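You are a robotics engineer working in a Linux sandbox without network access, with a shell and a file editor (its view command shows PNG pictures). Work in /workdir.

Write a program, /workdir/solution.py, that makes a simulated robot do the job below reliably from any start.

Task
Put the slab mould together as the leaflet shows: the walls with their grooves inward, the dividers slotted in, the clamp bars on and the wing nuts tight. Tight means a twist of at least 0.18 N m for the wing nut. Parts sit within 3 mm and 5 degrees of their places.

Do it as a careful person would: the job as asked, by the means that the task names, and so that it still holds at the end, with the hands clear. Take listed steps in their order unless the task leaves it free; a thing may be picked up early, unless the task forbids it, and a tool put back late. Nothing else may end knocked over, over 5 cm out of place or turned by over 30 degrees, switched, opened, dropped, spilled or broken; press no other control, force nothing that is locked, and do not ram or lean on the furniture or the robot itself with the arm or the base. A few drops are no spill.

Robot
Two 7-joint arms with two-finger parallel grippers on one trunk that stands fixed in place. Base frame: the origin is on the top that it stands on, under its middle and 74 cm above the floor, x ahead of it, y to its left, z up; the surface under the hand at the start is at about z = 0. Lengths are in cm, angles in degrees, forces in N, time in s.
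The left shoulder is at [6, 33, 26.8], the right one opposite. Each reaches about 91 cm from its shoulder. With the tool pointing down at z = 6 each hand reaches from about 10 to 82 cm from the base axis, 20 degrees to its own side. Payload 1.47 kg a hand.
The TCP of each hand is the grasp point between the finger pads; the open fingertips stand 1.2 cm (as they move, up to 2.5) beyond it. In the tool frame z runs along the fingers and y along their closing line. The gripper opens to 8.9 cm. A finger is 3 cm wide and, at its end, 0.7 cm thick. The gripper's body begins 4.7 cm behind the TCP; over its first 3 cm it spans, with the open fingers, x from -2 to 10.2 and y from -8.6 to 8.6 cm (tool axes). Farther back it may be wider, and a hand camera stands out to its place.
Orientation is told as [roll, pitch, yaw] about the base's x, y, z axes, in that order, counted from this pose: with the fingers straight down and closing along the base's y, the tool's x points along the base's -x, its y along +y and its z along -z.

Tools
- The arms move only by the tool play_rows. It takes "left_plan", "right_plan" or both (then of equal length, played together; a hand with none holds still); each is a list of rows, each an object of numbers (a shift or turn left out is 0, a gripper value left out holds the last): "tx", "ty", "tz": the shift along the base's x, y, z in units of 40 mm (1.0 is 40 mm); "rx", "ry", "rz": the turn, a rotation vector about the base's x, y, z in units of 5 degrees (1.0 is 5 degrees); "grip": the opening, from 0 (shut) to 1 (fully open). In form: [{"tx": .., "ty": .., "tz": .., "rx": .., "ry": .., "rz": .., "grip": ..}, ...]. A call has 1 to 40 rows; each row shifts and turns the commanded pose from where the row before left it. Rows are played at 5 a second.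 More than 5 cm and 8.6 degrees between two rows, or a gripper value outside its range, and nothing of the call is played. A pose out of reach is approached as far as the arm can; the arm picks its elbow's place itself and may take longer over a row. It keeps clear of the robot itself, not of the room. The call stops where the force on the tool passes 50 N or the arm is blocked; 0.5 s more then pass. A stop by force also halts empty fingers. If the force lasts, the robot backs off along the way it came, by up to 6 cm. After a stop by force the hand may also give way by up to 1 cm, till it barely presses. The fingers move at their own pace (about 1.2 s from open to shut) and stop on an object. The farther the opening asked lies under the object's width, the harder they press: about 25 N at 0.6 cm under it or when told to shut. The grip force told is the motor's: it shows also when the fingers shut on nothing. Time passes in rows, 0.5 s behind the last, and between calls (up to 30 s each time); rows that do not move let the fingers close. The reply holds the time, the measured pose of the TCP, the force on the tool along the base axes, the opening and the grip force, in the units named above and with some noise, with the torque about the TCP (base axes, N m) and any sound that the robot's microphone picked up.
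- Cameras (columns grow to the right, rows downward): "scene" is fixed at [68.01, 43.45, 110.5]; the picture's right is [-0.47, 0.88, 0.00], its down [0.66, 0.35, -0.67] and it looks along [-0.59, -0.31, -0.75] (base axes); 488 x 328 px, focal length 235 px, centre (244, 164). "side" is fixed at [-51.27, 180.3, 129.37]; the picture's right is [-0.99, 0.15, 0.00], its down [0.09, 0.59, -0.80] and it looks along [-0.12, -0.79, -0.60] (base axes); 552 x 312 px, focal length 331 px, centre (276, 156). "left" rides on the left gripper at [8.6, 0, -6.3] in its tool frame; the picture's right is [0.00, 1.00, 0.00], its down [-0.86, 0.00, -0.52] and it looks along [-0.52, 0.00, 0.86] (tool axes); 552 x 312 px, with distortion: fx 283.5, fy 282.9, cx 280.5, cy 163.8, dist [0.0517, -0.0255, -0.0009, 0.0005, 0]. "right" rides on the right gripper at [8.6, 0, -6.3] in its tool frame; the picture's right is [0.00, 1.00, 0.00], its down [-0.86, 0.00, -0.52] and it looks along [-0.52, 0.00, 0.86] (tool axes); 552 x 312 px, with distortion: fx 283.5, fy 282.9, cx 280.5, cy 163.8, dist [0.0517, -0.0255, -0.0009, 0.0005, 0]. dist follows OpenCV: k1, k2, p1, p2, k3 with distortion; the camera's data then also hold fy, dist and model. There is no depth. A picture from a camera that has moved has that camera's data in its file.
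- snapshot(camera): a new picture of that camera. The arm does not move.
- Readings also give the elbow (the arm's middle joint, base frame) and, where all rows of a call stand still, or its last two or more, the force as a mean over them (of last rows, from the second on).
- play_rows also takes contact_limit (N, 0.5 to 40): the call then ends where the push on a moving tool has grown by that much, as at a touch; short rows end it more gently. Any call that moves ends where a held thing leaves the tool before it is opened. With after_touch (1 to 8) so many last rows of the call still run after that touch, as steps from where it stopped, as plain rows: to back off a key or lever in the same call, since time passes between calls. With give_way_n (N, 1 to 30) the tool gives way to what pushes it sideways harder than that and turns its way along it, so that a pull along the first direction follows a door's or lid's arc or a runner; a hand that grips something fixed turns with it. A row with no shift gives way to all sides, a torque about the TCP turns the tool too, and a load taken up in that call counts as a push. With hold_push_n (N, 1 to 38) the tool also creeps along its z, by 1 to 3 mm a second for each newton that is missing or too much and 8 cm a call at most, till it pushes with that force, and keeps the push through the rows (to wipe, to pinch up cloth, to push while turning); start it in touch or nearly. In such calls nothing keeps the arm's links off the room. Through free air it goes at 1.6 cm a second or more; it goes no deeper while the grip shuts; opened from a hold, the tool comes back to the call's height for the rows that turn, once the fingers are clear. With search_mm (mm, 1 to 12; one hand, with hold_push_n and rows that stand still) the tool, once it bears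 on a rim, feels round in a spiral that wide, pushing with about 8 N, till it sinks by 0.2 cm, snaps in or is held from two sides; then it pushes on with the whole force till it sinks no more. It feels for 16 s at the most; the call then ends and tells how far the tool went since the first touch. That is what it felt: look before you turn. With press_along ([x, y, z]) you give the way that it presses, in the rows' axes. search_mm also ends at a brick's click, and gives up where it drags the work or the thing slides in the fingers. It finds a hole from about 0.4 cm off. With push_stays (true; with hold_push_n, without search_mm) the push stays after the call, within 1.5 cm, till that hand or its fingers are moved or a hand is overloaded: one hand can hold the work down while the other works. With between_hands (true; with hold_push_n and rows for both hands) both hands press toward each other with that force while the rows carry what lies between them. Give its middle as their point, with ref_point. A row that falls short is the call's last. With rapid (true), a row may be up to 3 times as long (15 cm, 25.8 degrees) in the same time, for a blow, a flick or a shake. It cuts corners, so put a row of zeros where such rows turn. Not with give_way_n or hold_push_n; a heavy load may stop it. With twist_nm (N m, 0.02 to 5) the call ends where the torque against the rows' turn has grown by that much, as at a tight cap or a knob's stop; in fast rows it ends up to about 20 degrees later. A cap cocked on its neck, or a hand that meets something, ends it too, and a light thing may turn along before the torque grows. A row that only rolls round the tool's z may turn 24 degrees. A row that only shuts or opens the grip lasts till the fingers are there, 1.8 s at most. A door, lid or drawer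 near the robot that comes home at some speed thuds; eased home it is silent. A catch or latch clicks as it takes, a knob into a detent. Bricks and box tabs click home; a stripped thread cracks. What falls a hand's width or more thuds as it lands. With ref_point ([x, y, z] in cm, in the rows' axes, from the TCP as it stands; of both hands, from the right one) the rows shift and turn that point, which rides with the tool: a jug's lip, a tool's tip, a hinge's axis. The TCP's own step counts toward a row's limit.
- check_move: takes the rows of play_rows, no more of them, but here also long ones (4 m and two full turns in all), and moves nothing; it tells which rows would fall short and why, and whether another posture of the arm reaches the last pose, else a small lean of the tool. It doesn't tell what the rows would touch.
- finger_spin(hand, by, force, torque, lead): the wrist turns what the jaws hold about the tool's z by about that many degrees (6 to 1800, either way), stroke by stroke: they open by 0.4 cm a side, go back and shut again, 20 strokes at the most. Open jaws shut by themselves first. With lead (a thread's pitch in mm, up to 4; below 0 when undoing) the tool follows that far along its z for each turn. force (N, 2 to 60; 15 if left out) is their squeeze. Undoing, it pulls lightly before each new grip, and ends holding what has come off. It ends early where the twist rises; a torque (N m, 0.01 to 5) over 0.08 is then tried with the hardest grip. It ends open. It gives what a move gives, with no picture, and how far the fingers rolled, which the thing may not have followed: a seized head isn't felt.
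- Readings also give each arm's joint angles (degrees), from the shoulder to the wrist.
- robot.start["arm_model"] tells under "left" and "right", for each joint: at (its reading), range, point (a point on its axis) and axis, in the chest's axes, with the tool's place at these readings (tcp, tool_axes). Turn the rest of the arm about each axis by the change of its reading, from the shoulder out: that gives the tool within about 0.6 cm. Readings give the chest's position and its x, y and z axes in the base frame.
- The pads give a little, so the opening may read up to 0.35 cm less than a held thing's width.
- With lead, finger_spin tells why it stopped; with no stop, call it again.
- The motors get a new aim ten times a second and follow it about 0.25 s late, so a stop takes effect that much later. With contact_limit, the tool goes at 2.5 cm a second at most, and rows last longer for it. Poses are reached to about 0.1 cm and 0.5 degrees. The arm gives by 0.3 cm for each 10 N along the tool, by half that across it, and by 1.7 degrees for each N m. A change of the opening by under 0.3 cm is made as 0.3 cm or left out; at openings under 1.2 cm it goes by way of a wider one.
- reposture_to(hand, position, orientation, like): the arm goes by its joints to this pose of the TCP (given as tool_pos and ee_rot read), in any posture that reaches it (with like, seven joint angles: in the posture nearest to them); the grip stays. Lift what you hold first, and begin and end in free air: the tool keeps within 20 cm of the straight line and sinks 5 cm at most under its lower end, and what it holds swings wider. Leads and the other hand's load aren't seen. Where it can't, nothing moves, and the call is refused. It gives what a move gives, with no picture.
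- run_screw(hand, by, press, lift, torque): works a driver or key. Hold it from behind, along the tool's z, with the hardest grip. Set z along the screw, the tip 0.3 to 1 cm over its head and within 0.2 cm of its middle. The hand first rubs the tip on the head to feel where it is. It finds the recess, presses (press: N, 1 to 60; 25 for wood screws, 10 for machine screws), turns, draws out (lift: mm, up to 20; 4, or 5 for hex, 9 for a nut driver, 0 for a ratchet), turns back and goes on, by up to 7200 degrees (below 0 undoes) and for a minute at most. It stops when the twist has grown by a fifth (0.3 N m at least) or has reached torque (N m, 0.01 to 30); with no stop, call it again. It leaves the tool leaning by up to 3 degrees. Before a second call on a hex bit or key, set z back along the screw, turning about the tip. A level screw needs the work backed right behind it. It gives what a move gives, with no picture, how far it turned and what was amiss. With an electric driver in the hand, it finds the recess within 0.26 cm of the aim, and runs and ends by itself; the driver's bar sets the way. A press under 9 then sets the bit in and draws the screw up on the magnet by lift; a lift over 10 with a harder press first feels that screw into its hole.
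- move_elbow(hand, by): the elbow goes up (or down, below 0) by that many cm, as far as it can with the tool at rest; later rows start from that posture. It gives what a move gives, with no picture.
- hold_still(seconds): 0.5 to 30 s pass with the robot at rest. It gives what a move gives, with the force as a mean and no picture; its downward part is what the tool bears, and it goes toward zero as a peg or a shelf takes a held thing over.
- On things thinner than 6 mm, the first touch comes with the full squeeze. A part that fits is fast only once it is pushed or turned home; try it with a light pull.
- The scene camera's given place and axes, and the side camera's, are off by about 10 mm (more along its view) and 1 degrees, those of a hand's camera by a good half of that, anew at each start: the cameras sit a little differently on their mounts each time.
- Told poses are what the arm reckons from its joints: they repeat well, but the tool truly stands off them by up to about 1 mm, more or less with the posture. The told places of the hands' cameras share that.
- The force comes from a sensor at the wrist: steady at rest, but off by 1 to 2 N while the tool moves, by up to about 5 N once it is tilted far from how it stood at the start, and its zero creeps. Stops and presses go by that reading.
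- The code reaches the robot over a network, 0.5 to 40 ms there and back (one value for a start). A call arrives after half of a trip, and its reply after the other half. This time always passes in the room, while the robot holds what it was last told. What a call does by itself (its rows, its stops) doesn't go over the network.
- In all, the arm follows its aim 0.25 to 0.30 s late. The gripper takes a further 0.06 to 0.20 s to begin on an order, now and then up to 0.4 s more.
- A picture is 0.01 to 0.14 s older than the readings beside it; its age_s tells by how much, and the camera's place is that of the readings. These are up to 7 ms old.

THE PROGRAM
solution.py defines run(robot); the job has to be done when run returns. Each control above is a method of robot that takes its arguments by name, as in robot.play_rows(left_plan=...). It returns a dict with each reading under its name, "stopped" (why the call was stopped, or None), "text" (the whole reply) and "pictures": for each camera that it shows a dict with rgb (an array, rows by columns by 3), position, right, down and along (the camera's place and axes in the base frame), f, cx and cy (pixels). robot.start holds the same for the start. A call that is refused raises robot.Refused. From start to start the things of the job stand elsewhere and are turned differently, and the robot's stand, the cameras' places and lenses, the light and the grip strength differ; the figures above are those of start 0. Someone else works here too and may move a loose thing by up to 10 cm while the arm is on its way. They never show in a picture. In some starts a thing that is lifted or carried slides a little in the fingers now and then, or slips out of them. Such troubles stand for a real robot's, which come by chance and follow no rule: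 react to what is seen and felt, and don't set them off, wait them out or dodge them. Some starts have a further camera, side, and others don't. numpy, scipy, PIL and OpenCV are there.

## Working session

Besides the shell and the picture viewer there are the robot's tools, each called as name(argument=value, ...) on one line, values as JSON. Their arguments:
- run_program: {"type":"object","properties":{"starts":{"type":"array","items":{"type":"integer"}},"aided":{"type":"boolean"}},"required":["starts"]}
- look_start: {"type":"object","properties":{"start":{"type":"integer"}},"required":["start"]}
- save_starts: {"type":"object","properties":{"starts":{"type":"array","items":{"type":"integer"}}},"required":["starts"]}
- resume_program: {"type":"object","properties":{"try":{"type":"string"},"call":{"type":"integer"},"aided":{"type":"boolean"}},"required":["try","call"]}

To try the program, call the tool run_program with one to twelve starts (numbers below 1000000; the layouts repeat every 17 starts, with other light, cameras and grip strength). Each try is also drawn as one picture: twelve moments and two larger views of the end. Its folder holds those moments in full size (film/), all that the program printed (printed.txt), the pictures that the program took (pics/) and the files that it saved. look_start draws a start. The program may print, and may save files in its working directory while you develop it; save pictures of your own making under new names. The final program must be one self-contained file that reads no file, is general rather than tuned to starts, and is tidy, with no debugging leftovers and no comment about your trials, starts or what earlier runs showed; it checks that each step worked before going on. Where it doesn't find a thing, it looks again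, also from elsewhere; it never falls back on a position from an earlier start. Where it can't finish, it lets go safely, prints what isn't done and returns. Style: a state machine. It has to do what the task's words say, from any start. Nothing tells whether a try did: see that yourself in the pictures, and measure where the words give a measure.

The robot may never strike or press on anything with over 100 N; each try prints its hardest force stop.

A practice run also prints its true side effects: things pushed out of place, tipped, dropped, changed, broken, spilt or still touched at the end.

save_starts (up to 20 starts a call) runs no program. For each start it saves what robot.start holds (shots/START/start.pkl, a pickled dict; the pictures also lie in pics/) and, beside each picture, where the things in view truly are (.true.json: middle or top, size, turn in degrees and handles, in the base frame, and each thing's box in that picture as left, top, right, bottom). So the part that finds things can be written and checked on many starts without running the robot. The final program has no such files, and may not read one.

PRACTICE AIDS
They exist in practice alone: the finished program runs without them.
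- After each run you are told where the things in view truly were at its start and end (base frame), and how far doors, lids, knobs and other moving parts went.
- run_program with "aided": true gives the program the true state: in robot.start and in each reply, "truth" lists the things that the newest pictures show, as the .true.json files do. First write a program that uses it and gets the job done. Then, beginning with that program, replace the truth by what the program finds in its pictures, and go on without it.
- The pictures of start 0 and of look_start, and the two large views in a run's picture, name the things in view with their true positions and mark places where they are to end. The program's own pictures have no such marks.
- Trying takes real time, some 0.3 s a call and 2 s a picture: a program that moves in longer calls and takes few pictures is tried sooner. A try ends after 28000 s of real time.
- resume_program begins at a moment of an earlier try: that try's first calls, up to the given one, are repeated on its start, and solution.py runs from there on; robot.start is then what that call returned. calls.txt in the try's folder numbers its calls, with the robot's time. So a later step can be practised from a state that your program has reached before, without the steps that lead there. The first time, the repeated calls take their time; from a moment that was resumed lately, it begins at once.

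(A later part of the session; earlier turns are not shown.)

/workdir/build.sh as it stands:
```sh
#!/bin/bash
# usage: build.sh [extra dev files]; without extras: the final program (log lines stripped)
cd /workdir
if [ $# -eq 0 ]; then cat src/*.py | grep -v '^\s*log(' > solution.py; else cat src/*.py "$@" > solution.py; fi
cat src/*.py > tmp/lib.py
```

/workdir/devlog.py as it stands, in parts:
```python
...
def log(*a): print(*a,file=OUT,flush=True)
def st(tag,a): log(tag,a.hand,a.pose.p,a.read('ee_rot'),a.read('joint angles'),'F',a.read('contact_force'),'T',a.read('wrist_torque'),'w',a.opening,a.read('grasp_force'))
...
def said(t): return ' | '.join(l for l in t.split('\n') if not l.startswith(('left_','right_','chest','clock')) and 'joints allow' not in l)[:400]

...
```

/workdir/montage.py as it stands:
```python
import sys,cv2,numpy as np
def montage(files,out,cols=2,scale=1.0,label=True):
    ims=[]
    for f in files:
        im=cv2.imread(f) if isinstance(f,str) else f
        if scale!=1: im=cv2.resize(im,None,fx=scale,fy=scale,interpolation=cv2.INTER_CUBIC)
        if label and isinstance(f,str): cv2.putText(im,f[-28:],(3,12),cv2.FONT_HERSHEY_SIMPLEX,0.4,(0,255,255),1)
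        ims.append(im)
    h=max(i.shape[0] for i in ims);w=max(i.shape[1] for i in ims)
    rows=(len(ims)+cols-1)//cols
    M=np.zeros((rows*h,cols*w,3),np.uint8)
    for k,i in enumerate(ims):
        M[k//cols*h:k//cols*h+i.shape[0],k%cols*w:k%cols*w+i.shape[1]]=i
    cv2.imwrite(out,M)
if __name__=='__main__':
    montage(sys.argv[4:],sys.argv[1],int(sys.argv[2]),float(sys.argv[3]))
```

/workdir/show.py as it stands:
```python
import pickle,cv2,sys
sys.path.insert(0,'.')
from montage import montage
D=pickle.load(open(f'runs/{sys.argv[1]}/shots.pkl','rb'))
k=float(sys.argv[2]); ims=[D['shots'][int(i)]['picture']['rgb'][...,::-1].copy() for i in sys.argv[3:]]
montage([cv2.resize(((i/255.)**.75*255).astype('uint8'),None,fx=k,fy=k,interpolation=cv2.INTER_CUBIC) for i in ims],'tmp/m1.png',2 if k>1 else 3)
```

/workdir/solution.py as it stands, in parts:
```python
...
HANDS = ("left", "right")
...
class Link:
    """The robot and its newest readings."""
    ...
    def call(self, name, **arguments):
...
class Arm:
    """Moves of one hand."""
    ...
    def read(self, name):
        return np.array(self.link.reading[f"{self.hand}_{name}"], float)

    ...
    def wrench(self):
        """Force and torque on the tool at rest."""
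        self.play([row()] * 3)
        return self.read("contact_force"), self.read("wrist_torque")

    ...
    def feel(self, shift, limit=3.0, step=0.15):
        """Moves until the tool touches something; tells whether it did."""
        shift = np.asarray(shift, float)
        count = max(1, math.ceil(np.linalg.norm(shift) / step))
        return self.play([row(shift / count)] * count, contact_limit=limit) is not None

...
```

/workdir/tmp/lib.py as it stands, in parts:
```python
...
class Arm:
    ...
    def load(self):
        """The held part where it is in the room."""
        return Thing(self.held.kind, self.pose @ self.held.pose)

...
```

```bash
cd /workdir; sed -n 355,486p runs/041_start92/out.txt | grep -v -E "reposture|singles|notches" | sed -e 's/np.float64(\([^)]*\))/\1/g; s/array(\(\[[^]]*\]\))/\1/g; s/  */ /g' | cut -c1-190
```

```text
 refit q 0.97 0.95 [184. 17.] [ 0.007 0.021 -0.002] [ 0.007 0.021 -0.002 -0. -0. -0.004] [0.006 0.004 0.024 0. 0. 0.028]
 relocated [ 31.789 -63.235 1.289] [ 0.007 0.021 -0.002] [-0. -0. -0.004]
== reach_down call 579 real 1146 clock 1060.0 shot 70
 down False ([-0.001, 0.006, -0.031], [-0.311, 0.145, -0.03 ])
== pick_up call 581 real 1148 clock 1064.5 shot 70
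 gripped 2.21 2.2 ([-0.001, 0.016, -0.031], [-0.311, 0.145, -0.03 ])
== carry call 585 real 1153 clock 1069.7 shot 70
== set_level call 585 real 1153 clock 1069.7 shot 70
 mould q 0.92 n 623 [ 0.045 0.012 0.02 0.065 -0.35 -0.08 ] [0.003 0.006 0.004 0.032 0.028 0.02 ]
 rest True [-5.75 -0. 7. ] 0.001 ([0.5, 0.6, 0.5], [-0.12, 0.02, 0.01])
== line_up call 592 real 1167 clock 1084.8 shot 71
 refit q 0.84 0.90 [60. 19.] [-0.114 -0.099 0. ] [-0.114 -0.078 0. -0. -0. 0.268] [0.003 0.007 0. 0. 0. 0.082]
 mould q 0.95 n 423 [ 0.01 0.046 -0.018 0.052 -0.151 0.057] [0.006 0.007 0.005 0.039 0.036 0.03 ]
 line up ([0.106, 0.096, 0.002], [ 0.1 , 0.1 , -0.114])
 refit q 0.87 0.90 [58. 19.] [0.021 0.013 0. ] [ 0.021 0.012 0. 0. -0. -0.015] [0.003 0.008 0. 0. 0. 0.086]
 mould q 0.94 n 426 [-0.016 0.001 -0.011 0.051 -0.155 0.039] [0.006 0.007 0.005 0.04 0.037 0.031]
 line up ([-0.009, -0.008, -0.031], [ 0. , -0. , 0.14])
== seat call 614 real 1194 clock 1108.9 shot 73
 peck [0 0 0] [-0.016 -0.012 2.659] 0.06
 at 0.22 [-0.011 -0.012 2.621]
 TROUBLE the clamp bar did not go in
== regroup call 624 real 1207 clock 1120.9 shot 73
== carry call 626 real 1212 clock 1125.1 shot 73
== set_level call 626 real 1212 clock 1125.1 shot 73
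 mould q 0.94 n 614 [ 0.013 -0.045 0.015 0.026 -0.356 -0.104] [0.003 0.007 0.004 0.035 0.028 0.02 ]
 rest True [-5.75 -0. 7. ] 0.086 ([0.4, 0.7, 2.8], [-0.11, 0.34, 0.01])
 anew ([0.02 , 0.004, 0.086], [-0.101, 0.099, 0.253])
== line_up call 636 real 1229 clock 1140.9 shot 74
 refit q 0.88 0.86 [59. 19.] [ 0.076 -0.036 -0. ] [ 0.076 -0.04 -0. -0. 0. -0.057] [0.003 0.008 0. 0. 0. 0.083]
 mould q 0.95 n 423 [ 0.001 0.011 -0.026 0.052 -0.133 0.1 ] [0.006 0.007 0.005 0.039 0.036 0.03 ]
 line up ([-0.077, 0.049, -0.052], [-0.001, 0.2 , 0.245])
 refit q 0.90 0.86 [60. 19.] [-0.031 -0.049 -0. ] [-0.031 -0.044 -0. -0. 0. 0.064] [0.003 0.007 0. 0. 0. 0.076]
 mould q 0.96 n 419 [-0.031 0.022 -0.014 0.06 -0.15 0.013] [0.006 0.007 0.005 0.039 0.036 0.031]
 line up ([-0.007, 0.032, -0.039], [ 0.099, 0.101, -0.106])
== seat call 659 real 1252 clock 1166.2 shot 76
 peck [0 0 0] [ 0.006 -0.003 2.698] 0.01
 at -0.45 [-0.004 -0.013 1.948]
 pressed [0. 0.] 0.07 [[0.704, 0.595, 0.9 ], [-0.109, 0.081, 0.01 ]]
== let_go call 676 real 1274 clock 1191.3 shot 76
 press clamp bar [-7.329 0. 3.675] 0.011 [0.1 1.3 1.9]
 press clamp bar [7.311 0. 3.675] 0.031 [-0.4 0.9 2.3]
== check_part call 686 real 1291 clock 1210.0 shot 76
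 mould q 0.92 n 950 [ 0.032 0.004 0.006 0.235 -0.204 -0.025] [0.004 0.006 0.005 0.031 0.025 0.017]
 long wall [-0.021 0.092 -0. ] -0.07
 long wall [-0.045 -0.04 -0. ] 0.02
 short wall [ 0.051 0.014 -0. ] -0.02
 short wall [-0.057 -0.11 -0. ] -0.22
 two-slot divider [ 0.081 -0.043 -0. ] 0.43
 one-slot divider [-0.041 0.018 -0. ] -0.01
 one-slot divider [-0.044 0.032 -0. ] -0.01
 clamp bar [-0.019 -0.008 -0. ] -0.03

== choose call 689 real 1294 clock 1213.4 shot 77
 plan clamp bar [ 38.396 -70.053 1.448] [('right', [ 6.475, -0. , 2.98 ], [ 0.208, -0. , -0.978], 4.7, [9., 0., 7.], 180)] [] None
== hover call 689 real 1296 clock 1213.4 shot 77
 refit q 0.99 0.95 [142. 17.] [ 0.017 0.013 -0.016] [ 0.017 0.014 -0.016 -0. 0. -0.031] [0.008 0.005 0.026 0. 0. 0.038]
 relocated [ 38.41 -70.036 1.433] [ 0.013 0.017 -0.016] [-0. 0. -0.031]
== reach_down call 694 real 1302 clock 1222.7 shot 78
 down False ([ 0.049, 0.015, -0.021], [-0.041, 0.159, 0.046])
== pick_up call 696 real 1304 clock 1227.2 shot 78
 gripped 2.21 2.2 ([ 0.049, 0.015, -0.011], [-0.041, 0.159, 0.046])
== carry call 700 real 1309 clock 1232.3 shot 78
== set_level call 700 real 1309 clock 1232.3 shot 78
 mould q 0.95 n 456 [-0.072 -0.058 0.011 -0.066 -0.171 -0.05 ] [0.006 0.006 0.006 0.042 0.04 0.034]
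 rest True [5.75 0. 7. ] -0.001 ([0.1, 1. , 0.9], [-0.13, 0.05, 0. ])
== line_up call 709 real 1327 clock 1250.7 shot 79
 refit q 0.90 0.95 [39. 19.] [-0.037 -0.01 0. ] [-0.037 -0.03 0. -0. -0. -0.175] [0.005 0.01 0. 0. 0. 0.148]
 mould q 0.96 n 317 [ 0.018 -0.005 0.015 -0.047 -0.15 0.08 ] [0.008 0.008 0.007 0.048 0.045 0.047]
 line up ([0.025, 0.08 , 0.064], [0.195, 0.102, 0.224])
 refit q 0.81 0.90 [38. 19.] [ 0.01 0.018 -0. ] [ 0.01 0.009 -0. -0. 0. -0.081] [0.005 0.012 0. 0. 0. 0.18 ]
 mould q 0.95 n 298 [ 0.032 0.03 -0.005 0.005 -0.112 -0.093] [0.009 0.009 0.008 0.051 0.047 0.048]
 line up ([-0. , 0.013, 0.044], [-0.197, 0.198, 0.028])
== seat call 740 real 1360 clock 1285.6 shot 81
 peck [0 0 0] [-0.009 0.002 2.644] 0.01
 at -0.44 [0.041 0.031 1.964]
 pressed [0. 0.] 0.0 [[0.203, 0.599, 1.5 ], [-0.119, 0.241, 0.01 ]]
== let_go call 749 real 1380 clock 1301.0 shot 81
 press clamp bar [-4.186 0.002 3.933] 0.005 [-0.3 0.1 2.1]
 press clamp bar [6.794 0.002 3.933] 0.045 [0.1 0.6 1.7]
== check_part call 759 real 1397 clock 1319.2 shot 81
 mould q 0.94 n 807 [-0.023 -0.027 0.024 0.043 -0.141 0.052] [0.004 0.004 0.006 0.036 0.031 0.02 ]
 long wall [-0.021 0.092 -0. ] -0.07
 long wall [-0.054 0.004 -0. ] -0.22
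 short wall [ 0.016 0.014 -0. ] -0.10
 short wall [-0.057 -0.11 -0. ] -0.22
 two-slot divider [ 0.061 -0.022 -0. ] 0.35
 one-slot divider [-0.024 0.019 -0. ] -0.03
 one-slot divider [-0.007 0.031 -0. ] -0.01
 clamp bar [-0.016 -0.008 -0. ] 0.24
 clamp bar [-0.019 -0.009 -0. ] 0.00

== choose call 762 real 1400 clock 1322.4 shot 82
 plan wing nut [41.355 3.559 1.075] [('right', [0. , 0. , 3.787], [ 0., 0., -1.], 0.4, [ -9. , -11. , 8.2], 150)] [] None
== hover call 762 real 1402 clock 1322.4 shot 82
 refit nut q 0.52 1 ([ 0.231, -0.127, 0.005], [ 0. , -0. , 0.59])
 relocated [41.552 3.36 0.835] [ 0.431 -0.123 -0.208] [ 4.79 -14.798 -0.225]
== choose call 767 real 1409 clock 1332.6 shot 83
 plan wing nut [41.552 3.36 0.835] [('right', [0. , 0. , 3.787], [ 0., 0., -1.], 0.4, [ -9. , -11. , 8.2], 150)] [] None
== hover call 767 real 1410 clock 1332.6 shot 83
 refit nut q 0.49 1 ([-0.051, -0.158, 0.001], [-0. , -0. , 1.279])
 TROUBLE the wing nut is not where it was
== search_near call 770 real 1414 clock 1336.7 shot 84
 brass [(0.49, [41.3, 3.5, 0.9]), (0.22, [41.3, 3.2, 3.2]), (0.13, [37.3, 2.0, 8.5]), (0.13, [42.1, 7.7, 8.5]), (0.13, [43.3, 3.5, 8.5])]
 nut? q 0.78 [41.305 3.472 0.9 ] [41.393 3.699 0.62 ] 4
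 nut? q 0.78 [41.305 3.222 3.2 ] [41.399 3.698 0.629] 4
 nut? q 0.13 [37.305 1.972 8.5 ] [37.813 2.603 7.562] 4
 nut? q 0.10 [42.055 7.722 8.5 ] [42.005 7.839 7.772] 4
 nut? q 0.12 [43.305 3.472 8.5 ] [43.314 3.922 7.304] 4
 find wing nut [41.305 3.472 2. ] [([41.393, 3.699, 0.62 ], [-0.01 , 0.694, -0.72 ])]
== choose call 788 real 1442 clock 1379.9 shot 88
 plan wing nut [41.393 3.699 0.62 ] [('right', [-0.024, 1.771, 0.16 ], [ 0.01 , -0.694, 0.72 ], 1.7, None, 0), ('left', [0. , 0. , 3.787], [ 0., 0., -1.], 1.0, [ 9. , -11. , 8.2], 120)] [[40
== hover call 788 real 1443 clock 1379.9 shot 88
```

```bash
cd /workdir; python - <<'E'
import pickle
d=pickle.load(open('runs/041_start92/shots.pkl','rb'))
print(list(d['shots'][-1]['reading'].keys()))
last=None
for i,s in enumerate(d['shots']):
    ks={k:v for k,v in s['reading'].items() if 'stop' in k}
    if ks!=last: print(i,s['tag'],s['reading']['clock'],ks)
    last=ks
E
```

```text
['stopped', 'clock', 'left_tool_pos', 'left_ee_rot', 'left_contact_force', 'left_wrist_torque', 'left_gripper_width', 'left_grasp_force', 'left_joint angles', 'left_elbow', 'right_tool_pos', 'right_ee_rot', 'right_contact_force', 'right_wrist_torque', 'right_gripper_width', 'right_grasp_force', 'right_joint angles', 'right_elbow', 'chest position', 'chest axes', 'truth', 'arm_model', "left joints allow a turn about the tool's z of", 'taken', "right joints allow a turn about the tool's z of", 'left_mean force', 'right_mean force', 'stops so far', 'stopped in row 12 (right hand)', 'stopped in row 27 (right hand)', 'stopped in row 5 (right hand)', 'stopped in row 11 (right hand)', 'stopped in row 29 (left hand)', 'stopped in row 7 (left hand)', 'stopped in row 6 (left hand)', 'stopped in row 5 (left hand)', 'stopped in row 12 (left hand)', 'stopped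 in row 32 (right hand)', 'stopped in row 28 (right hand)', 'stopped in row 29 (right hand)', 'stopped in row 4 (right hand)', 'stopped in row 15 (right hand)', 'stopped in row 26 (right hand)', 'stopped in row 16 (right hand)', 'stopped in row 3 (right hand)', 'stopped in row 23 (right hand)', 'stopped in row 10 (right hand)', 'stopped in row 13 (right hand)', 'stopped in row 15 (left hand)', 'stopped in row 4 (left hand)', 'stopped in row 11 (left hand)', 'stopped in row 13 (left hand)', 'stopped in row 3 (left hand)', 'stopped in row 25 (right hand)', 'stopped in row 2 (right hand)', 'stopped in row 21 (right hand)', 'stopped in row 9 (right hand)', 'stopped in row 19 (right hand)']
0 look_around 3.5 {'stopped': None}
33 make_room 321.8 {'stopped': None, 'stops so far': '1, the hardest at 50 N', 'stopped in row 12 (right hand)': 'the force on the tool passed its limit at 50 N (the readings are from after the stop); the commanded pose is now the measured one'}
36 line_up 370.5 {'stopped': None, 'stops so far': '1, the hardest at 50 N', 'stopped in row 12 (right hand)': 'the force on the tool passed its limit at 50 N (the readings are from after the stop); the commanded pose is now the measured one', 'stopped in row 27 (right hand)': "the force on the tool changed by as much as was asked; the commanded pose now lies on the row's line, as far along as the tool got"}
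38 check_part 412.2 {'stopped': None, 'stops so far': '1, the hardest at 50 N', 'stopped in row 12 (right hand)': "the force on the tool changed by as much as was asked; the commanded pose now lies on the row's line, as far along as the tool got", 'stopped in row 27 (right hand)': "the force on the tool changed by as much as was asked; the commanded pose now lies on the row's line, as far along as the tool got", 'stopped in row 5 (right hand)': "the force on the tool changed by as much as was asked; the commanded pose now lies on the row's line, as far along as the tool got"}
43 check_part 533.5 {'stopped': None, 'stops so far': '1, the hardest at 50 N', 'stopped in row 12 (right hand)': "the force on the tool changed by as much as was asked; the commanded pose now lies on the row's line, as far along as the tool got", 'stopped in row 27 (right hand)': "the force on the tool changed by as much as was asked; the commanded pose now lies on the row's line, as far along as the tool got", 'stopped in row 5 (right hand)': "the force on the tool changed by as much as was asked; the commanded pose now lies on the row's line, as far along as the tool got", 'stopped in row 11 (right hand)': "the force on the tool changed by as much as was asked; the commanded pose now lies on the row's line, as far along as the tool got"}
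46 line_up 606.2 {'stopped': None, 'stops so far': '1, the hardest at 50 N', 'stopped in row 12 (right hand)': "the force on the tool changed by as much as was asked; the commanded pose now lies on the row's line, as far along as the tool got", 'stopped in row 27 (right hand)': "the force on the tool changed by as much as was asked; the commanded pose now lies on the row's line, as far along as the tool got", 'stopped in row 5 (right hand)': "the force on the tool changed by as much as was asked; the commanded pose now lies on the row's line, as far along as the tool got", 'stopped in row 11 (right hand)': "the force on the tool changed by as much as was asked; the commanded pose now lies on the row's line, as far along as the tool got", 'stopped in row 29 (left hand)': "the force on the tool changed by as much as was asked; the commanded pose now lies on the row's line, as far along as the tool got"}
48 check_part 685.6 {'stopped': None, 'stops so far': '1, the hardest at 50 N', 'stopped in row 12 (right hand)': "the force on the tool changed by as much as was asked; the commanded pose now lies on the row's line, as far along as the tool got", 'stopped in row 27 (right hand)': "the force on the tool changed by as much as was asked; the commanded pose now lies on the row's line, as far along as the tool got", 'stopped in row 5 (right hand)': "the force on the tool changed by as much as was asked; the commanded pose now lies on the row's line, as far along as the tool got", 'stopped in row 11 (right hand)': "the force on the tool changed by as much as was asked; the commanded pose now lies on the row's line, as far along as the tool got", 'stopped in row 29 (left hand)': "the force on the tool changed by as much as was asked; the commanded pose now lies on the row's line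, as far along as the tool got", 'stopped in row 7 (left hand)': "the force on the tool changed by as much as was asked; the commanded pose now lies on the row's line, as far along as the tool got", 'stopped in row 6 (left hand)': "the force on the tool changed by as much as was asked; the commanded pose now lies on the row's line, as far along as the tool got", 'stopped in row 5 (left hand)': "the force on the tool changed by as much as was asked; the commanded pose now lies on the row's line, as far along as the tool got", 'stopped in row 12 (left hand)': "the force on the tool changed by as much as was asked; the commanded pose now lies on the row's line, as far along as the tool got"}
53 check_part 804.9 {'stopped': None, 'stops so far': '1, the hardest at 50 N', 'stopped in row 12 (right hand)': "the force on the tool changed by as much as was asked; the commanded pose now lies on the row's line, as far along as the tool got", 'stopped in row 27 (right hand)': "the force on the tool changed by as much as was asked; the commanded pose now lies on the row's line, as far along as the tool got", 'stopped in row 5 (right hand)': "the force on the tool changed by as much as was asked; the commanded pose now lies on the row's line, as far along as the tool got", 'stopped in row 11 (right hand)': "the force on the tool changed by as much as was asked; the commanded pose now lies on the row's line, as far along as the tool got", 'stopped in row 29 (left hand)': "the force on the tool changed by as much as was asked; the commanded pose now lies on the row's line, as far along as the tool got", 'stopped in row 7 (left hand)': "the force on the tool changed by as much as was asked; the commanded pose now lies on the row's line, as far along as the tool got", 'stopped in row 6 (left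 hand)': "the force on the tool changed by as much as was asked; the commanded pose now lies on the row's line, as far along as the tool got", 'stopped in row 5 (left hand)': "the force on the tool changed by as much as was asked; the commanded pose now lies on the row's line, as far along as the tool got", 'stopped in row 12 (left hand)': "the force on the tool changed by as much as was asked; the commanded pose now lies on the row's line, as far along as the tool got", 'stopped in row 32 (right hand)': "the force on the tool changed by as much as was asked; the commanded pose now lies on the row's line, as far along as the tool got"}
56 line_up 845.3 {'stopped': None, 'stops so far': '1, the hardest at 50 N', 'stopped in row 12 (right hand)': "the force on the tool changed by as much as was asked; the commanded pose now lies on the row's line, as far along as the tool got", 'stopped in row 27 (right hand)': "the force on the tool changed by as much as was asked; the commanded pose now lies on the row's line, as far along as the tool got", 'stopped in row 5 (right hand)': "the force on the tool changed by as much as was asked; the commanded pose now lies on the row's line, as far along as the tool got", 'stopped in row 11 (right hand)': "the force on the tool changed by as much as was asked; the commanded pose now lies on the row's line, as far along as the tool got", 'stopped in row 29 (left hand)': "the force on the tool changed by as much as was asked; the commanded pose now lies on the row's line, as far along as the tool got", 'stopped in row 7 (left hand)': "the force on the tool changed by as much as was asked; the commanded pose now lies on the row's line, as far along as the tool got", 'stopped in row 6 (left hand)': "the force on the tool changed by as much as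 was asked; the commanded pose now lies on the row's line, as far along as the tool got", 'stopped in row 5 (left hand)': "the force on the tool changed by as much as was asked; the commanded pose now lies on the row's line, as far along as the tool got", 'stopped in row 12 (left hand)': "the force on the tool changed by as much as was asked; the commanded pose now lies on the row's line, as far along as the tool got", 'stopped in row 32 (right hand)': "the force on the tool changed by as much as was asked; the commanded pose now lies on the row's line, as far along as the tool got", 'stopped in row 28 (right hand)': "the force on the tool changed by as much as was asked; the commanded pose now lies on the row's line, as far along as the tool got"}
58 check_part 881.7 {'stopped': None, 'stops so far': '1, the hardest at 50 N', 'stopped in row 12 (right hand)': "the force on the tool changed by as much as was asked; the commanded pose now lies on the row's line, as far along as the tool got", 'stopped in row 27 (right hand)': "the force on the tool changed by as much as was asked; the commanded pose now lies on the row's line, as far along as the tool got", 'stopped in row 5 (right hand)': "the force on the tool changed by as much as was asked; the commanded pose now lies on the row's line, as far along as the tool got", 'stopped in row 11 (right hand)': "the force on the tool changed by as much as was asked; the commanded pose now lies on the row's line, as far along as the tool got", 'stopped in row 29 (left hand)': "the force on the tool changed by as much as was asked; the commanded pose now lies on the row's line, as far along as the tool got", 'stopped in row 7 (left hand)': "the force on the tool changed by as much as was asked; the commanded pose now lies on the row's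 line, as far along as the tool got", 'stopped in row 6 (left hand)': "the force on the tool changed by as much as was asked; the commanded pose now lies on the row's line, as far along as the tool got", 'stopped in row 5 (left hand)': "the force on the tool changed by as much as was asked; the commanded pose now lies on the row's line, as far along as the tool got", 'stopped in row 12 (left hand)': "the force on the tool changed by as much as was asked; the commanded pose now lies on the row's line, as far along as the tool got", 'stopped in row 32 (right hand)': "the force on the tool changed by as much as was asked; the commanded pose now lies on the row's line, as far along as the tool got", 'stopped in row 28 (right hand)': "the force on the tool changed by as much as was asked; the commanded pose now lies on the row's line, as far along as the tool got", 'stopped in row 29 (right hand)': "the force on the tool changed by as much as was asked; the commanded pose now lies on the row's line, as far along as the tool got"}
73 set_level 1126.4 {'stopped': None, 'stops so far': '1, the hardest at 50 N', 'stopped in row 12 (right hand)': "the force on the tool changed by as much as was asked; the commanded pose now lies on the row's line, as far along as the tool got", 'stopped in row 27 (right hand)': "the force on the tool changed by as much as was asked; the commanded pose now lies on the row's line, as far along as the tool got", 'stopped in row 5 (right hand)': "the force on the tool changed by as much as was asked; the commanded pose now lies on the row's line, as far along as the tool got", 'stopped in row 11 (right hand)': "the force on the tool changed by as much as was asked; the commanded pose now lies on the row's line, as far along as the tool got", 'stopped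 in row 29 (left hand)': "the force on the tool changed by as much as was asked; the commanded pose now lies on the row's line, as far along as the tool got", 'stopped in row 7 (left hand)': "the force on the tool changed by as much as was asked; the commanded pose now lies on the row's line, as far along as the tool got", 'stopped in row 6 (left hand)': "the force on the tool changed by as much as was asked; the commanded pose now lies on the row's line, as far along as the tool got", 'stopped in row 5 (left hand)': "the force on the tool changed by as much as was asked; the commanded pose now lies on the row's line, as far along as the tool got", 'stopped in row 12 (left hand)': "the force on the tool changed by as much as was asked; the commanded pose now lies on the row's line, as far along as the tool got", 'stopped in row 32 (right hand)': "the force on the tool changed by as much as was asked; the commanded pose now lies on the row's line, as far along as the tool got", 'stopped in row 28 (right hand)': "the force on the tool changed by as much as was asked; the commanded pose now lies on the row's line, as far along as the tool got", 'stopped in row 29 (right hand)': "the force on the tool changed by as much as was asked; the commanded pose now lies on the row's line, as far along as the tool got", 'stopped in row 4 (right hand)': "the force on the tool changed by as much as was asked; the commanded pose now lies on the row's line, as far along as the tool got"}
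76 check_part 1213.4 {'stopped': None, 'stops so far': '1, the hardest at 50 N', 'stopped in row 12 (right hand)': "the force on the tool changed by as much as was asked; the commanded pose now lies on the row's line, as far along as the tool got", 'stopped in row 27 (right hand)': "the force on the tool changed by as much as was asked; the commanded pose now lies on the row's line, as far along as the tool got", 'stopped in row 5 (right hand)': "the force on the tool changed by as much as was asked; the commanded pose now lies on the row's line, as far along as the tool got", 'stopped in row 11 (right hand)': "the force on the tool changed by as much as was asked; the commanded pose now lies on the row's line, as far along as the tool got", 'stopped in row 29 (left hand)': "the force on the tool changed by as much as was asked; the commanded pose now lies on the row's line, as far along as the tool got", 'stopped in row 7 (left hand)': "the force on the tool changed by as much as was asked; the commanded pose now lies on the row's line, as far along as the tool got", 'stopped in row 6 (left hand)': "the force on the tool changed by as much as was asked; the commanded pose now lies on the row's line, as far along as the tool got", 'stopped in row 5 (left hand)': "the force on the tool changed by as much as was asked; the commanded pose now lies on the row's line, as far along as the tool got", 'stopped in row 12 (left hand)': "the force on the tool changed by as much as was asked; the commanded pose now lies on the row's line, as far along as the tool got", 'stopped in row 32 (right hand)': "the force on the tool changed by as much as was asked; the commanded pose now lies on the row's line, as far along as the tool got", 'stopped in row 28 (right hand)': "the force on the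 tool changed by as much as was asked; the commanded pose now lies on the row's line, as far along as the tool got", 'stopped in row 29 (right hand)': "the force on the tool changed by as much as was asked; the commanded pose now lies on the row's line, as far along as the tool got", 'stopped in row 4 (right hand)': "the force on the tool changed by as much as was asked; the commanded pose now lies on the row's line, as far along as the tool got", 'stopped in row 15 (right hand)': "the force on the tool changed by as much as was asked; the commanded pose now lies on the row's line, as far along as the tool got"}
< truncated lines 14-26 >
...w lies on the row's line, as far along as the tool got", 'stopped in row 6 (left hand)': "the force on the tool changed by as much as was asked; the commanded pose now lies on the row's line, as far along as the tool got", 'stopped in row 5 (left hand)': "the force on the tool changed by as much as was asked; the commanded pose now lies on the row's line, as far along as the tool got", 'stopped in row 12 (left hand)': "the force on the tool changed by as much as was asked; the commanded pose now lies on the row's line, as far along as the tool got", 'stopped in row 32 (right hand)': "the force on the tool changed by as much as was asked; the commanded pose now lies on the row's line, as far along as the tool got", 'stopped in row 28 (right hand)': "the force on the tool changed by as much as was asked; the commanded pose now lies on the row's line, as far along as the tool got", 'stopped in row 29 (right hand)': "the force on the tool changed by as much as was asked; the commanded pose now lies on the row's line, as far along as the tool got", 'stopped in row 4 (right hand)': "the force on the tool changed by as much as was asked; the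 commanded pose now lies on the row's line, as far along as the tool got", 'stopped in row 15 (right hand)': "the force on the tool changed by as much as was asked; the commanded pose now lies on the row's line, as far along as the tool got", 'stopped in row 26 (right hand)': "the force on the tool changed by as much as was asked; the commanded pose now lies on the row's line, as far along as the tool got", 'stopped in row 16 (right hand)': 'the torque grew by the amount asked; the commanded pose is now the measured one', 'stopped in row 3 (right hand)': "the force on the tool changed by as much as was asked; the commanded pose now lies on the row's line, as far along as the tool got", 'stopped in row 23 (right hand)': "the force on the tool changed by as much as was asked; the commanded pose now lies on the row's line, as far along as the tool got", 'stopped in row 10 (right hand)': "the force on the tool changed by as much as was asked; the commanded pose now lies on the row's line, as far along as the tool got", 'stopped in row 13 (right hand)': "the force on the tool changed by as much as was asked; the commanded pose now lies on the row's line, as far along as the tool got", 'stopped in row 15 (left hand)': "the force on the tool changed by as much as was asked; the commanded pose now lies on the row's line, as far along as the tool got", 'stopped in row 4 (left hand)': "the force on the tool changed by as much as was asked; the commanded pose now lies on the row's line, as far along as the tool got", 'stopped in row 11 (left hand)': "the force on the tool changed by as much as was asked; the commanded pose now lies on the row's line, as far along as the tool got", 'stopped in row 13 (left hand)': "the force on the tool changed by as much as was asked; the commanded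 pose now lies on the row's line, as far along as the tool got", 'stopped in row 3 (left hand)': "the force on the tool changed by as much as was asked; the commanded pose now lies on the row's line, as far along as the tool got", 'stopped in row 25 (right hand)': "the force on the tool changed by as much as was asked; the commanded pose now lies on the row's line, as far along as the tool got", 'stopped in row 2 (right hand)': "the force on the tool changed by as much as was asked; the commanded pose now lies on the row's line, as far along as the tool got", 'stopped in row 21 (right hand)': 'the torque grew by the amount asked; the commanded pose is now the measured one', 'stopped in row 9 (right hand)': 'the torque grew by the amount asked; the commanded pose is now the measured one'}
128 tighten 2754.8 {'stopped': None, 'stops so far': '1, the hardest at 50 N', 'stopped in row 12 (right hand)': "the force on the tool changed by as much as was asked; the commanded pose now lies on the row's line, as far along as the tool got", 'stopped in row 27 (right hand)': "the force on the tool changed by as much as was asked; the commanded pose now lies on the row's line, as far along as the tool got", 'stopped in row 5 (right hand)': "the force on the tool changed by as much as was asked; the commanded pose now lies on the row's line, as far along as the tool got", 'stopped in row 11 (right hand)': "the force on the tool changed by as much as was asked; the commanded pose now lies on the row's line, as far along as the tool got", 'stopped in row 29 (left hand)': "the force on the tool changed by as much as was asked; the commanded pose now lies on the row's line, as far along as the tool got", 'stopped in row 7 (left hand)': "the force on the tool changed by as much as was asked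; the commanded pose now lies on the row's line, as far along as the tool got", 'stopped in row 6 (left hand)': "the force on the tool changed by as much as was asked; the commanded pose now lies on the row's line, as far along as the tool got", 'stopped in row 5 (left hand)': "the force on the tool changed by as much as was asked; the commanded pose now lies on the row's line, as far along as the tool got", 'stopped in row 12 (left hand)': "the force on the tool changed by as much as was asked; the commanded pose now lies on the row's line, as far along as the tool got", 'stopped in row 32 (right hand)': "the force on the tool changed by as much as was asked; the commanded pose now lies on the row's line, as far along as the tool got", 'stopped in row 28 (right hand)': "the force on the tool changed by as much as was asked; the commanded pose now lies on the row's line, as far along as the tool got", 'stopped in row 29 (right hand)': "the force on the tool changed by as much as was asked; the commanded pose now lies on the row's line, as far along as the tool got", 'stopped in row 4 (right hand)': "the force on the tool changed by as much as was asked; the commanded pose now lies on the row's line, as far along as the tool got", 'stopped in row 15 (right hand)': "the force on the tool changed by as much as was asked; the commanded pose now lies on the row's line, as far along as the tool got", 'stopped in row 26 (right hand)': "the force on the tool changed by as much as was asked; the commanded pose now lies on the row's line, as far along as the tool got", 'stopped in row 16 (right hand)': 'the torque grew by the amount asked; the commanded pose is now the measured one', 'stopped in row 3 (right hand)': "the force on the tool changed by as much as was asked; the commanded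 pose now lies on the row's line, as far along as the tool got", 'stopped in row 23 (right hand)': "the force on the tool changed by as much as was asked; the commanded pose now lies on the row's line, as far along as the tool got", 'stopped in row 10 (right hand)': "the force on the tool changed by as much as was asked; the commanded pose now lies on the row's line, as far along as the tool got", 'stopped in row 13 (right hand)': "the force on the tool changed by as much as was asked; the commanded pose now lies on the row's line, as far along as the tool got", 'stopped in row 15 (left hand)': "the force on the tool changed by as much as was asked; the commanded pose now lies on the row's line, as far along as the tool got", 'stopped in row 4 (left hand)': "the force on the tool changed by as much as was asked; the commanded pose now lies on the row's line, as far along as the tool got", 'stopped in row 11 (left hand)': "the force on the tool changed by as much as was asked; the commanded pose now lies on the row's line, as far along as the tool got", 'stopped in row 13 (left hand)': "the force on the tool changed by as much as was asked; the commanded pose now lies on the row's line, as far along as the tool got", 'stopped in row 3 (left hand)': "the force on the tool changed by as much as was asked; the commanded pose now lies on the row's line, as far along as the tool got", 'stopped in row 25 (right hand)': "the force on the tool changed by as much as was asked; the commanded pose now lies on the row's line, as far along as the tool got", 'stopped in row 2 (right hand)': "the force on the tool changed by as much as was asked; the commanded pose now lies on the row's line, as far along as the tool got", 'stopped in row 21 (right hand)': 'the torque grew by the amount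 asked; the commanded pose is now the measured one', 'stopped in row 9 (right hand)': 'the torque grew by the amount asked; the commanded pose is now the measured one', 'stopped in row 19 (right hand)': 'the torque grew by the amount asked; the commanded pose is now the measured one'}
129 tighten 2777.1 {'stopped': None, 'stops so far': '1, the hardest at 50 N', 'stopped in row 12 (right hand)': "the force on the tool changed by as much as was asked; the commanded pose now lies on the row's line, as far along as the tool got", 'stopped in row 27 (right hand)': "the force on the tool changed by as much as was asked; the commanded pose now lies on the row's line, as far along as the tool got", 'stopped in row 5 (right hand)': "the force on the tool changed by as much as was asked; the commanded pose now lies on the row's line, as far along as the tool got", 'stopped in row 11 (right hand)': "the force on the tool changed by as much as was asked; the commanded pose now lies on the row's line, as far along as the tool got", 'stopped in row 29 (left hand)': "the force on the tool changed by as much as was asked; the commanded pose now lies on the row's line, as far along as the tool got", 'stopped in row 7 (left hand)': "the force on the tool changed by as much as was asked; the commanded pose now lies on the row's line, as far along as the tool got", 'stopped in row 6 (left hand)': "the force on the tool changed by as much as was asked; the commanded pose now lies on the row's line, as far along as the tool got", 'stopped in row 5 (left hand)': "the force on the tool changed by as much as was asked; the commanded pose now lies on the row's line, as far along as the tool got", 'stopped in row 12 (left hand)': "the force on the tool changed by as much as was asked; the commanded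 pose now lies on the row's line, as far along as the tool got", 'stopped in row 32 (right hand)': "the force on the tool changed by as much as was asked; the commanded pose now lies on the row's line, as far along as the tool got", 'stopped in row 28 (right hand)': "the force on the tool changed by as much as was asked; the commanded pose now lies on the row's line, as far along as the tool got", 'stopped in row 29 (right hand)': "the force on the tool changed by as much as was asked; the commanded pose now lies on the row's line, as far along as the tool got", 'stopped in row 4 (right hand)': "the force on the tool changed by as much as was asked; the commanded pose now lies on the row's line, as far along as the tool got", 'stopped in row 15 (right hand)': "the force on the tool changed by as much as was asked; the commanded pose now lies on the row's line, as far along as the tool got", 'stopped in row 26 (right hand)': "the force on the tool changed by as much as was asked; the commanded pose now lies on the row's line, as far along as the tool got", 'stopped in row 16 (right hand)': 'the torque grew by the amount asked; the commanded pose is now the measured one', 'stopped in row 3 (right hand)': "the force on the tool changed by as much as was asked; the commanded pose now lies on the row's line, as far along as the tool got", 'stopped in row 23 (right hand)': "the force on the tool changed by as much as was asked; the commanded pose now lies on the row's line, as far along as the tool got", 'stopped in row 10 (right hand)': "the force on the tool changed by as much as was asked; the commanded pose now lies on the row's line, as far along as the tool got", 'stopped in row 13 (right hand)': "the force on the tool changed by as much as was asked; the commanded pose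 now lies on the row's line, as far along as the tool got", 'stopped in row 15 (left hand)': "the force on the tool changed by as much as was asked; the commanded pose now lies on the row's line, as far along as the tool got", 'stopped in row 4 (left hand)': "the force on the tool changed by as much as was asked; the commanded pose now lies on the row's line, as far along as the tool got", 'stopped in row 11 (left hand)': "the force on the tool changed by as much as was asked; the commanded pose now lies on the row's line, as far along as the tool got", 'stopped in row 13 (left hand)': "the force on the tool changed by as much as was asked; the commanded pose now lies on the row's line, as far along as the tool got", 'stopped in row 3 (left hand)': "the force on the tool changed by as much as was asked; the commanded pose now lies on the row's line, as far along as the tool got", 'stopped in row 25 (right hand)': "the force on the tool changed by as much as was asked; the commanded pose now lies on the row's line, as far along as the tool got", 'stopped in row 2 (right hand)': 'the torque grew by the amount asked; the commanded pose is now the measured one', 'stopped in row 21 (right hand)': 'the torque grew by the amount asked; the commanded pose is now the measured one', 'stopped in row 9 (right hand)': 'the torque grew by the amount asked; the commanded pose is now the measured one', 'stopped in row 19 (right hand)': 'the torque grew by the amount asked; the commanded pose is now the measured one'}
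```

```bash
cd /workdir; awk '/^== calibrate/{on=1} /^== choose/{if(on) exit} on' runs/041_start92/out.txt | grep -v -E "singles|notches|standing|nut\?|brass|found|^ ?$" | sed -e 's/np.float64(\([^)]*\))/\1/g; s/array(\(\[[^]]*\]\))/\1/g; s/  */ /g' | cut -c1-200; python - <<'E'
import pickle
d=pickle.load(open('runs/041_start92/shots.pkl','rb'))
for i in (31,32,33,34):
    s=d['shots'][i]; r=s['reading']
    print(i,s['tag'],s['hand'],r['clock'],r['right_tool_pos'],r['right_ee_rot'],r['right_joint angles'],r['left_tool_pos'])
E
awk '$2>270 && $2<335' runs/041_start92/calls.txt | tr '\n' ';'
```

```text
== calibrate call 25 real 30 clock 33.2 shot 10
 reposture right [-104.3 -29.9 13.7 124.7 7. 84.4 -26.1]
 reposture left [43.8 31.6 23.1 92.8 12.3 41.2 -3.2]
 reposture left [ 5.5 -27.2 -20.3 112.8 4.5 83.6 -19.7]
 reposture left [-44.1 -30.2 -12.2 113.3 -0.6 92.9 -4.1]
 reposture right [-81.5 -51.6 23.1 134.7 17.7 94.1 42.7]
 reposture right [ 4.9 -34.3 -21.1 153.9 2.9 73.7 -48.7]
 reposture right [-22.5 -32.9 22.4 151.5 8.1 76.5 -1.1]
 reposture right [ -3.6 -36.3 23.9 155.6 -5.5 72.4 66.9]
 calibrate [0.9507606739734991, 0.39080731630400506] [ 30.165 -33.466 -0.134] 90.42398847320344 [[ 0.241, 0.335, 0.308, -0.336, 0.512, -0.381], [ 0.483, -0.337, -0.223, 0.347, -0.185, -0.202]]
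== survey call 79 real 138 clock 166.5 shot 24
 reposture right [ 0.6 -40.3 -31.9 125.7 -26.2 98.5 60.5]
 reposture left [-57.9 -22.8 19.4 119.4 7.3 82.4 22.4]
 reposture right [-16.2 -26.7 28.4 120.5 12.3 83.3 52.7]
 reposture right [-16.5 -21.6 -20.7 137.8 -8.6 62.3 7.5]
 eyes [[ 0.227, 0.31 , 0.269, -0.376, 0.529, -0.396], [ 0.48 , -0.34 , -0.234, 0.33 , -0.192, -0.171]] [0.94, 0.94, 0.89, 0.82, 0.87, 1.0, 0.99, 0.98, 0.98, 0.96] base [ 30.165 -33.474 -0.113] 90.4092
== make_room call 119 real 385 clock 270.2 shot 32
 slide [ 4. 0.029 -0. ]
 reposture right [-32.6 -19. 28.9 151. 12.5 46.4 69.2]
 mould q 0.99 n 409 [-0.065 0.034 0.014 0.012 0.039 0.025] [0.01 0.003 0.009 0.036 0.048 0.029]
 slid [ 2.65 -0.04 -0.07] ([3. , 1.1, 0.2], [-0.41, -0.06, -0.04])
 mould q 0.99 n 394 [ 0.045 -0.036 0.004 -0.021 -0.002 -0.156] [0.01 0.003 0.01 0.033 0.047 0.028]
31 survey right 270.2 [39.63, -66.28, 22.44] [0.1, 0.1, -153.1] [-37.1, 0.9, -7.7, 116.6, 0.2, 62.4, -71.8] [8.85, 64.81, 34.04]
32 make_room right 309.5 [40.02, -33.34, 12.56] [0.1, 0.1, 90.4] [-4.1, -15.9, 3.6, 151.7, 1.3, 44.3, 88.1] [8.86, 64.8, 34.04]
33 make_room right 321.8 [42.44, -33.49, 11.5] [0.4, 0.2, 90.3] [-4.3, -9.4, 3.7, 147.6, 0.5, 42.3, 88.6] [8.86, 64.8, 34.03]
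34 hover right 328.4 [37.57, -9.91, 12.47] [-0.1, -0.4, 179.8] [25.7, -5.8, 10.4, 141.8, 1.9, 44.3, 34.8] [8.85, 64.81, 34.04]
118 270.2 s play_rows;119 270.2 s snapshot;120 302.2 s play_rows;121 304.5 s play_rows;122 307.1 s play_rows;123 308.5 s reposture_to;124 309.5 s play_rows;125 309.6 s snapshot;126 311.0 s play_rows;127 313.8 s play_rows;128 315.2 s play_rows;129 318.0 s play_rows;130 319.2 s play_rows;131 320.4 s play_rows;132 321.8 s play_rows;133 321.8 s snapshot;134 324.5 s play_rows;135 328.4 s play_rows;136 328.5 s snapshot;137 329.9 s play_rows;138 332.9 s play_rows;139 334.5 s play_rows;
```

```bash
cd /workdir; grep -H -E "^  slid |^  slide \[ *-?[0-9]*\.[0-9 ]* +-?[1-9]|^  slide \[ *-?[1-9]" runs/0[2-4]*/out.txt | sed -e 's/array(\(\[[^]]*\]\))/\1/g; s/  */ /g' | cut -c1-170; python show.py 041_start92 1 32 33
```

```text
runs/028_start24/out.txt: slide [4. 0.022 0. ]
runs/028_start24/out.txt: slid [ 3.5 -0.01 -0.21] ([-7.7, 0.7, 2.2], [0.02, 0.12, 0.02])
runs/028_start30/out.txt: slide [ 4. -0.063 0. ]
runs/028_start30/out.txt: slid [ 3.79 0.04 -0.24] ([-5.5, 0. , 0.3], [-0.04, 0.08, -0.03])
runs/029_start47/out.txt: slide [ 3.999 -0.066 0. ]
runs/029_start47/out.txt: slid [ 3.81 -0.04 -0.15] ([-6.5, 0.1, 1. ], [-0.1 , 0.16, -0.05])
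runs/032_start64/out.txt: slide [ 3.999 -0.065 0. ]
runs/033_start75/out.txt: slide [ 4. 0.028 -0. ]
runs/033_start75/out.txt: slid [ 3.75 0.02 -0.25] ([-7.1, -1. , -0.1], [0.04, 0.06, 0.02])
runs/033_start81/out.txt: slide [ 3.999 -0.063 -0. ]
runs/033_start81/out.txt: slid [ 3.61 0.03 -0.15] ([-6.3, -0.8, 0.8], [-0.07, 0.13, -0.03])
runs/041_start92/out.txt: slide [ 4. 0.029 -0. ]
runs/041_start92/out.txt: slid [ 2.65 -0.04 -0.07] ([3. , 1.1, 0.2], [-0.41, -0.06, -0.04])
runs/041_start98/out.txt: slide [ 4. -0.063 -0. ]
runs/041_start98/out.txt: slid [ 3.67 0. -0.08] ([-8.1, 0.1, 1.9], [-0.1 , 0.04, -0.03])
```

View /workdir/tmp/m1.png

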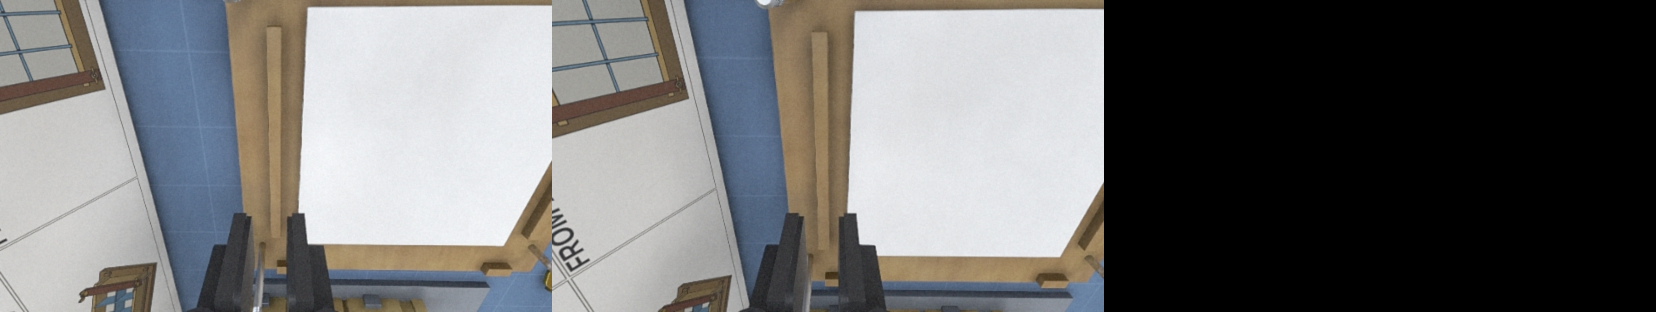

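```bash
cd /workdir; cat res.sh; cat > exp14.py <<'E'

def run(robot):
    link=Link(robot); arms=[Arm(link,h) for h in HANDS]; arm=arms[1]
    st('start',arm); log(arm.wrench())
    for i in range(14):
        r=arm.feel(0.3*X,limit=25,step=0.3)
        log(i,r,said(link.reading['text'])[:120]); st('  ',arm)
        if 'passed its limit' in link.reading['text']: break
    for cam in ('scene','right'):
        link.call('snapshot',camera=cam)
    try: link.call('snapshot',camera='side')
    except Trouble: pass
E
./build.sh devlog.py exp14.py; python -c "import ast;ast.parse(open('solution.py').read())"; python - <<'E'
import pickle
for r in ('033_start75','028_start24','041_start98'):
    d=pickle.load(open(f'runs/{r}/shots.pkl','rb'))
    for i,s in enumerate(d['shots']):
        if s['tag']=='make_room':
            x=s['reading']; h=s['hand']; print(r,i,h,x[h+'_tool_pos'],x[h+'_ee_rot'],x[h+'_joint angles'])
E
```

```text
#!/bin/bash
# usage: res.sh RUN CALL [exp]  -> solution.py that resumes there
cd /workdir; python - "$1" "$2" <<'P'
import pickle,sys
S=pickle.load(open(f'runs/{sys.argv[1]}/states.pkl','rb')); c=int(sys.argv[2])
open('tmp/resume.py','w').write(f'\nRESUME=({c},{S[c]!r})\n')
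P
./build.sh devlog.py tmp/resume.py ${3:-exp5.py}
033_start75 32 right [39.87, -33.4, 12.72] [0.1, -0.1, 90.2] [-4.2, -16.4, 3.5, 151.9, 1.6, 44.6, 87.8]
033_start75 33 right [44.16, -33.49, 11.78] [0.0, 0.2, 90.6] [-4.4, -6.8, 3.8, 144.4, 0.3, 42.4, 88.5]
028_start24 32 right [40.0, -33.45, 12.56] [-0.1, 0.0, 90.3] [-4.7, -16.1, 4.1, 151.9, 1.6, 44.0, 87.7]
041_start98 32 left [39.87, 27.64, 12.55] [0.1, 0.0, 89.1] [-4.9, -15.8, 14.1, 151.2, 5.4, 44.4, -86.1]
041_start98 33 left [43.95, 27.62, 11.62] [-0.1, 0.2, 89.1] [-5.9, -6.6, 13.9, 144.3, 2.6, 42.0, -84.9]
```

resume_program(try="041_start92", call=128, aided=true)

```text
start 92: the program ran to its end; ended at 328 s after 18 calls; force stops 0; side effects: slab base is still touched; picture: runs/042_start92/film.png
truly, at the start (base frame, cm): slab mould base middle [30.1, -33.4, 4.7], turned -90.0 degrees; long wall middle [35.9, -10.0, 3.3], turned -180.0 degrees; short wall middle [35.9, 0.0, 3.3], turned -180.0 degrees; one-slot divider middle [34.9, -54.7, 3.0], turned 179.0 degrees; clamp bar middle [31.8, -63.2, 1.4], turned 179.0 degrees; long wall middle [35.9, -15.0, 3.3], turned -180.0 degrees; short wall middle [35.9, -5.0, 3.3], turned -180.0 degrees; one-slot divider middle [34.9, -58.4, 3.0], turned 179.0 degrees; clamp bar middle [38.4, -70.0, 1.5], turned 12.0 degrees; two-slot divider middle [35.0, -51.0, 3.0], turned 179.0 degrees; wing nut middle [41.4, 3.7, 0.9], turned -180.0 degrees; pink cake slice middle [23.4, -78.6, 3.1], turned 90.0 degrees; green cake slice middle [23.4, -88.4, 3.1], turned -90.0 degrees; parts holder middle [32.9, -7.5, 1.0], turned -90.0 degrees; green cake slice middle [33.1, -78.6, 3.1], turned 90.0 degrees; cake parts tray middle [32.9,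 -83.5, 0.6], turned -90.0 degrees
truly, at the end (base frame, cm): slab mould base middle [34.2, -33.4, 4.7], turned -90.0 degrees; long wall middle [35.9, -10.0, 3.3], turned -180.0 degrees; short wall middle [35.9, 0.0, 3.3], turned -180.0 degrees; one-slot divider middle [34.9, -54.7, 3.0], turned 179.0 degrees; clamp bar middle [31.8, -63.2, 1.4], turned 179.0 degrees; long wall middle [35.9, -15.0, 3.3], turned -180.0 degrees; short wall middle [35.9, -5.0, 3.3], turned -180.0 degrees; one-slot divider middle [34.9, -58.4, 3.0], turned 179.0 degrees; clamp bar middle [38.4, -70.0, 1.5], turned 12.0 degrees; two-slot divider middle [35.0, -51.0, 3.0], turned 179.0 degrees; wing nut middle [41.4, 3.7, 0.9], turned -180.0 degrees; leaflet middle [59.6, -30.5, 13.3], turned -91.0 degrees; parts holder middle [32.9, -7.5, 1.0], turned -90.0 degrees; parts holder middle [31.9, -59.9, 1.0], turned -91.0 degrees
```

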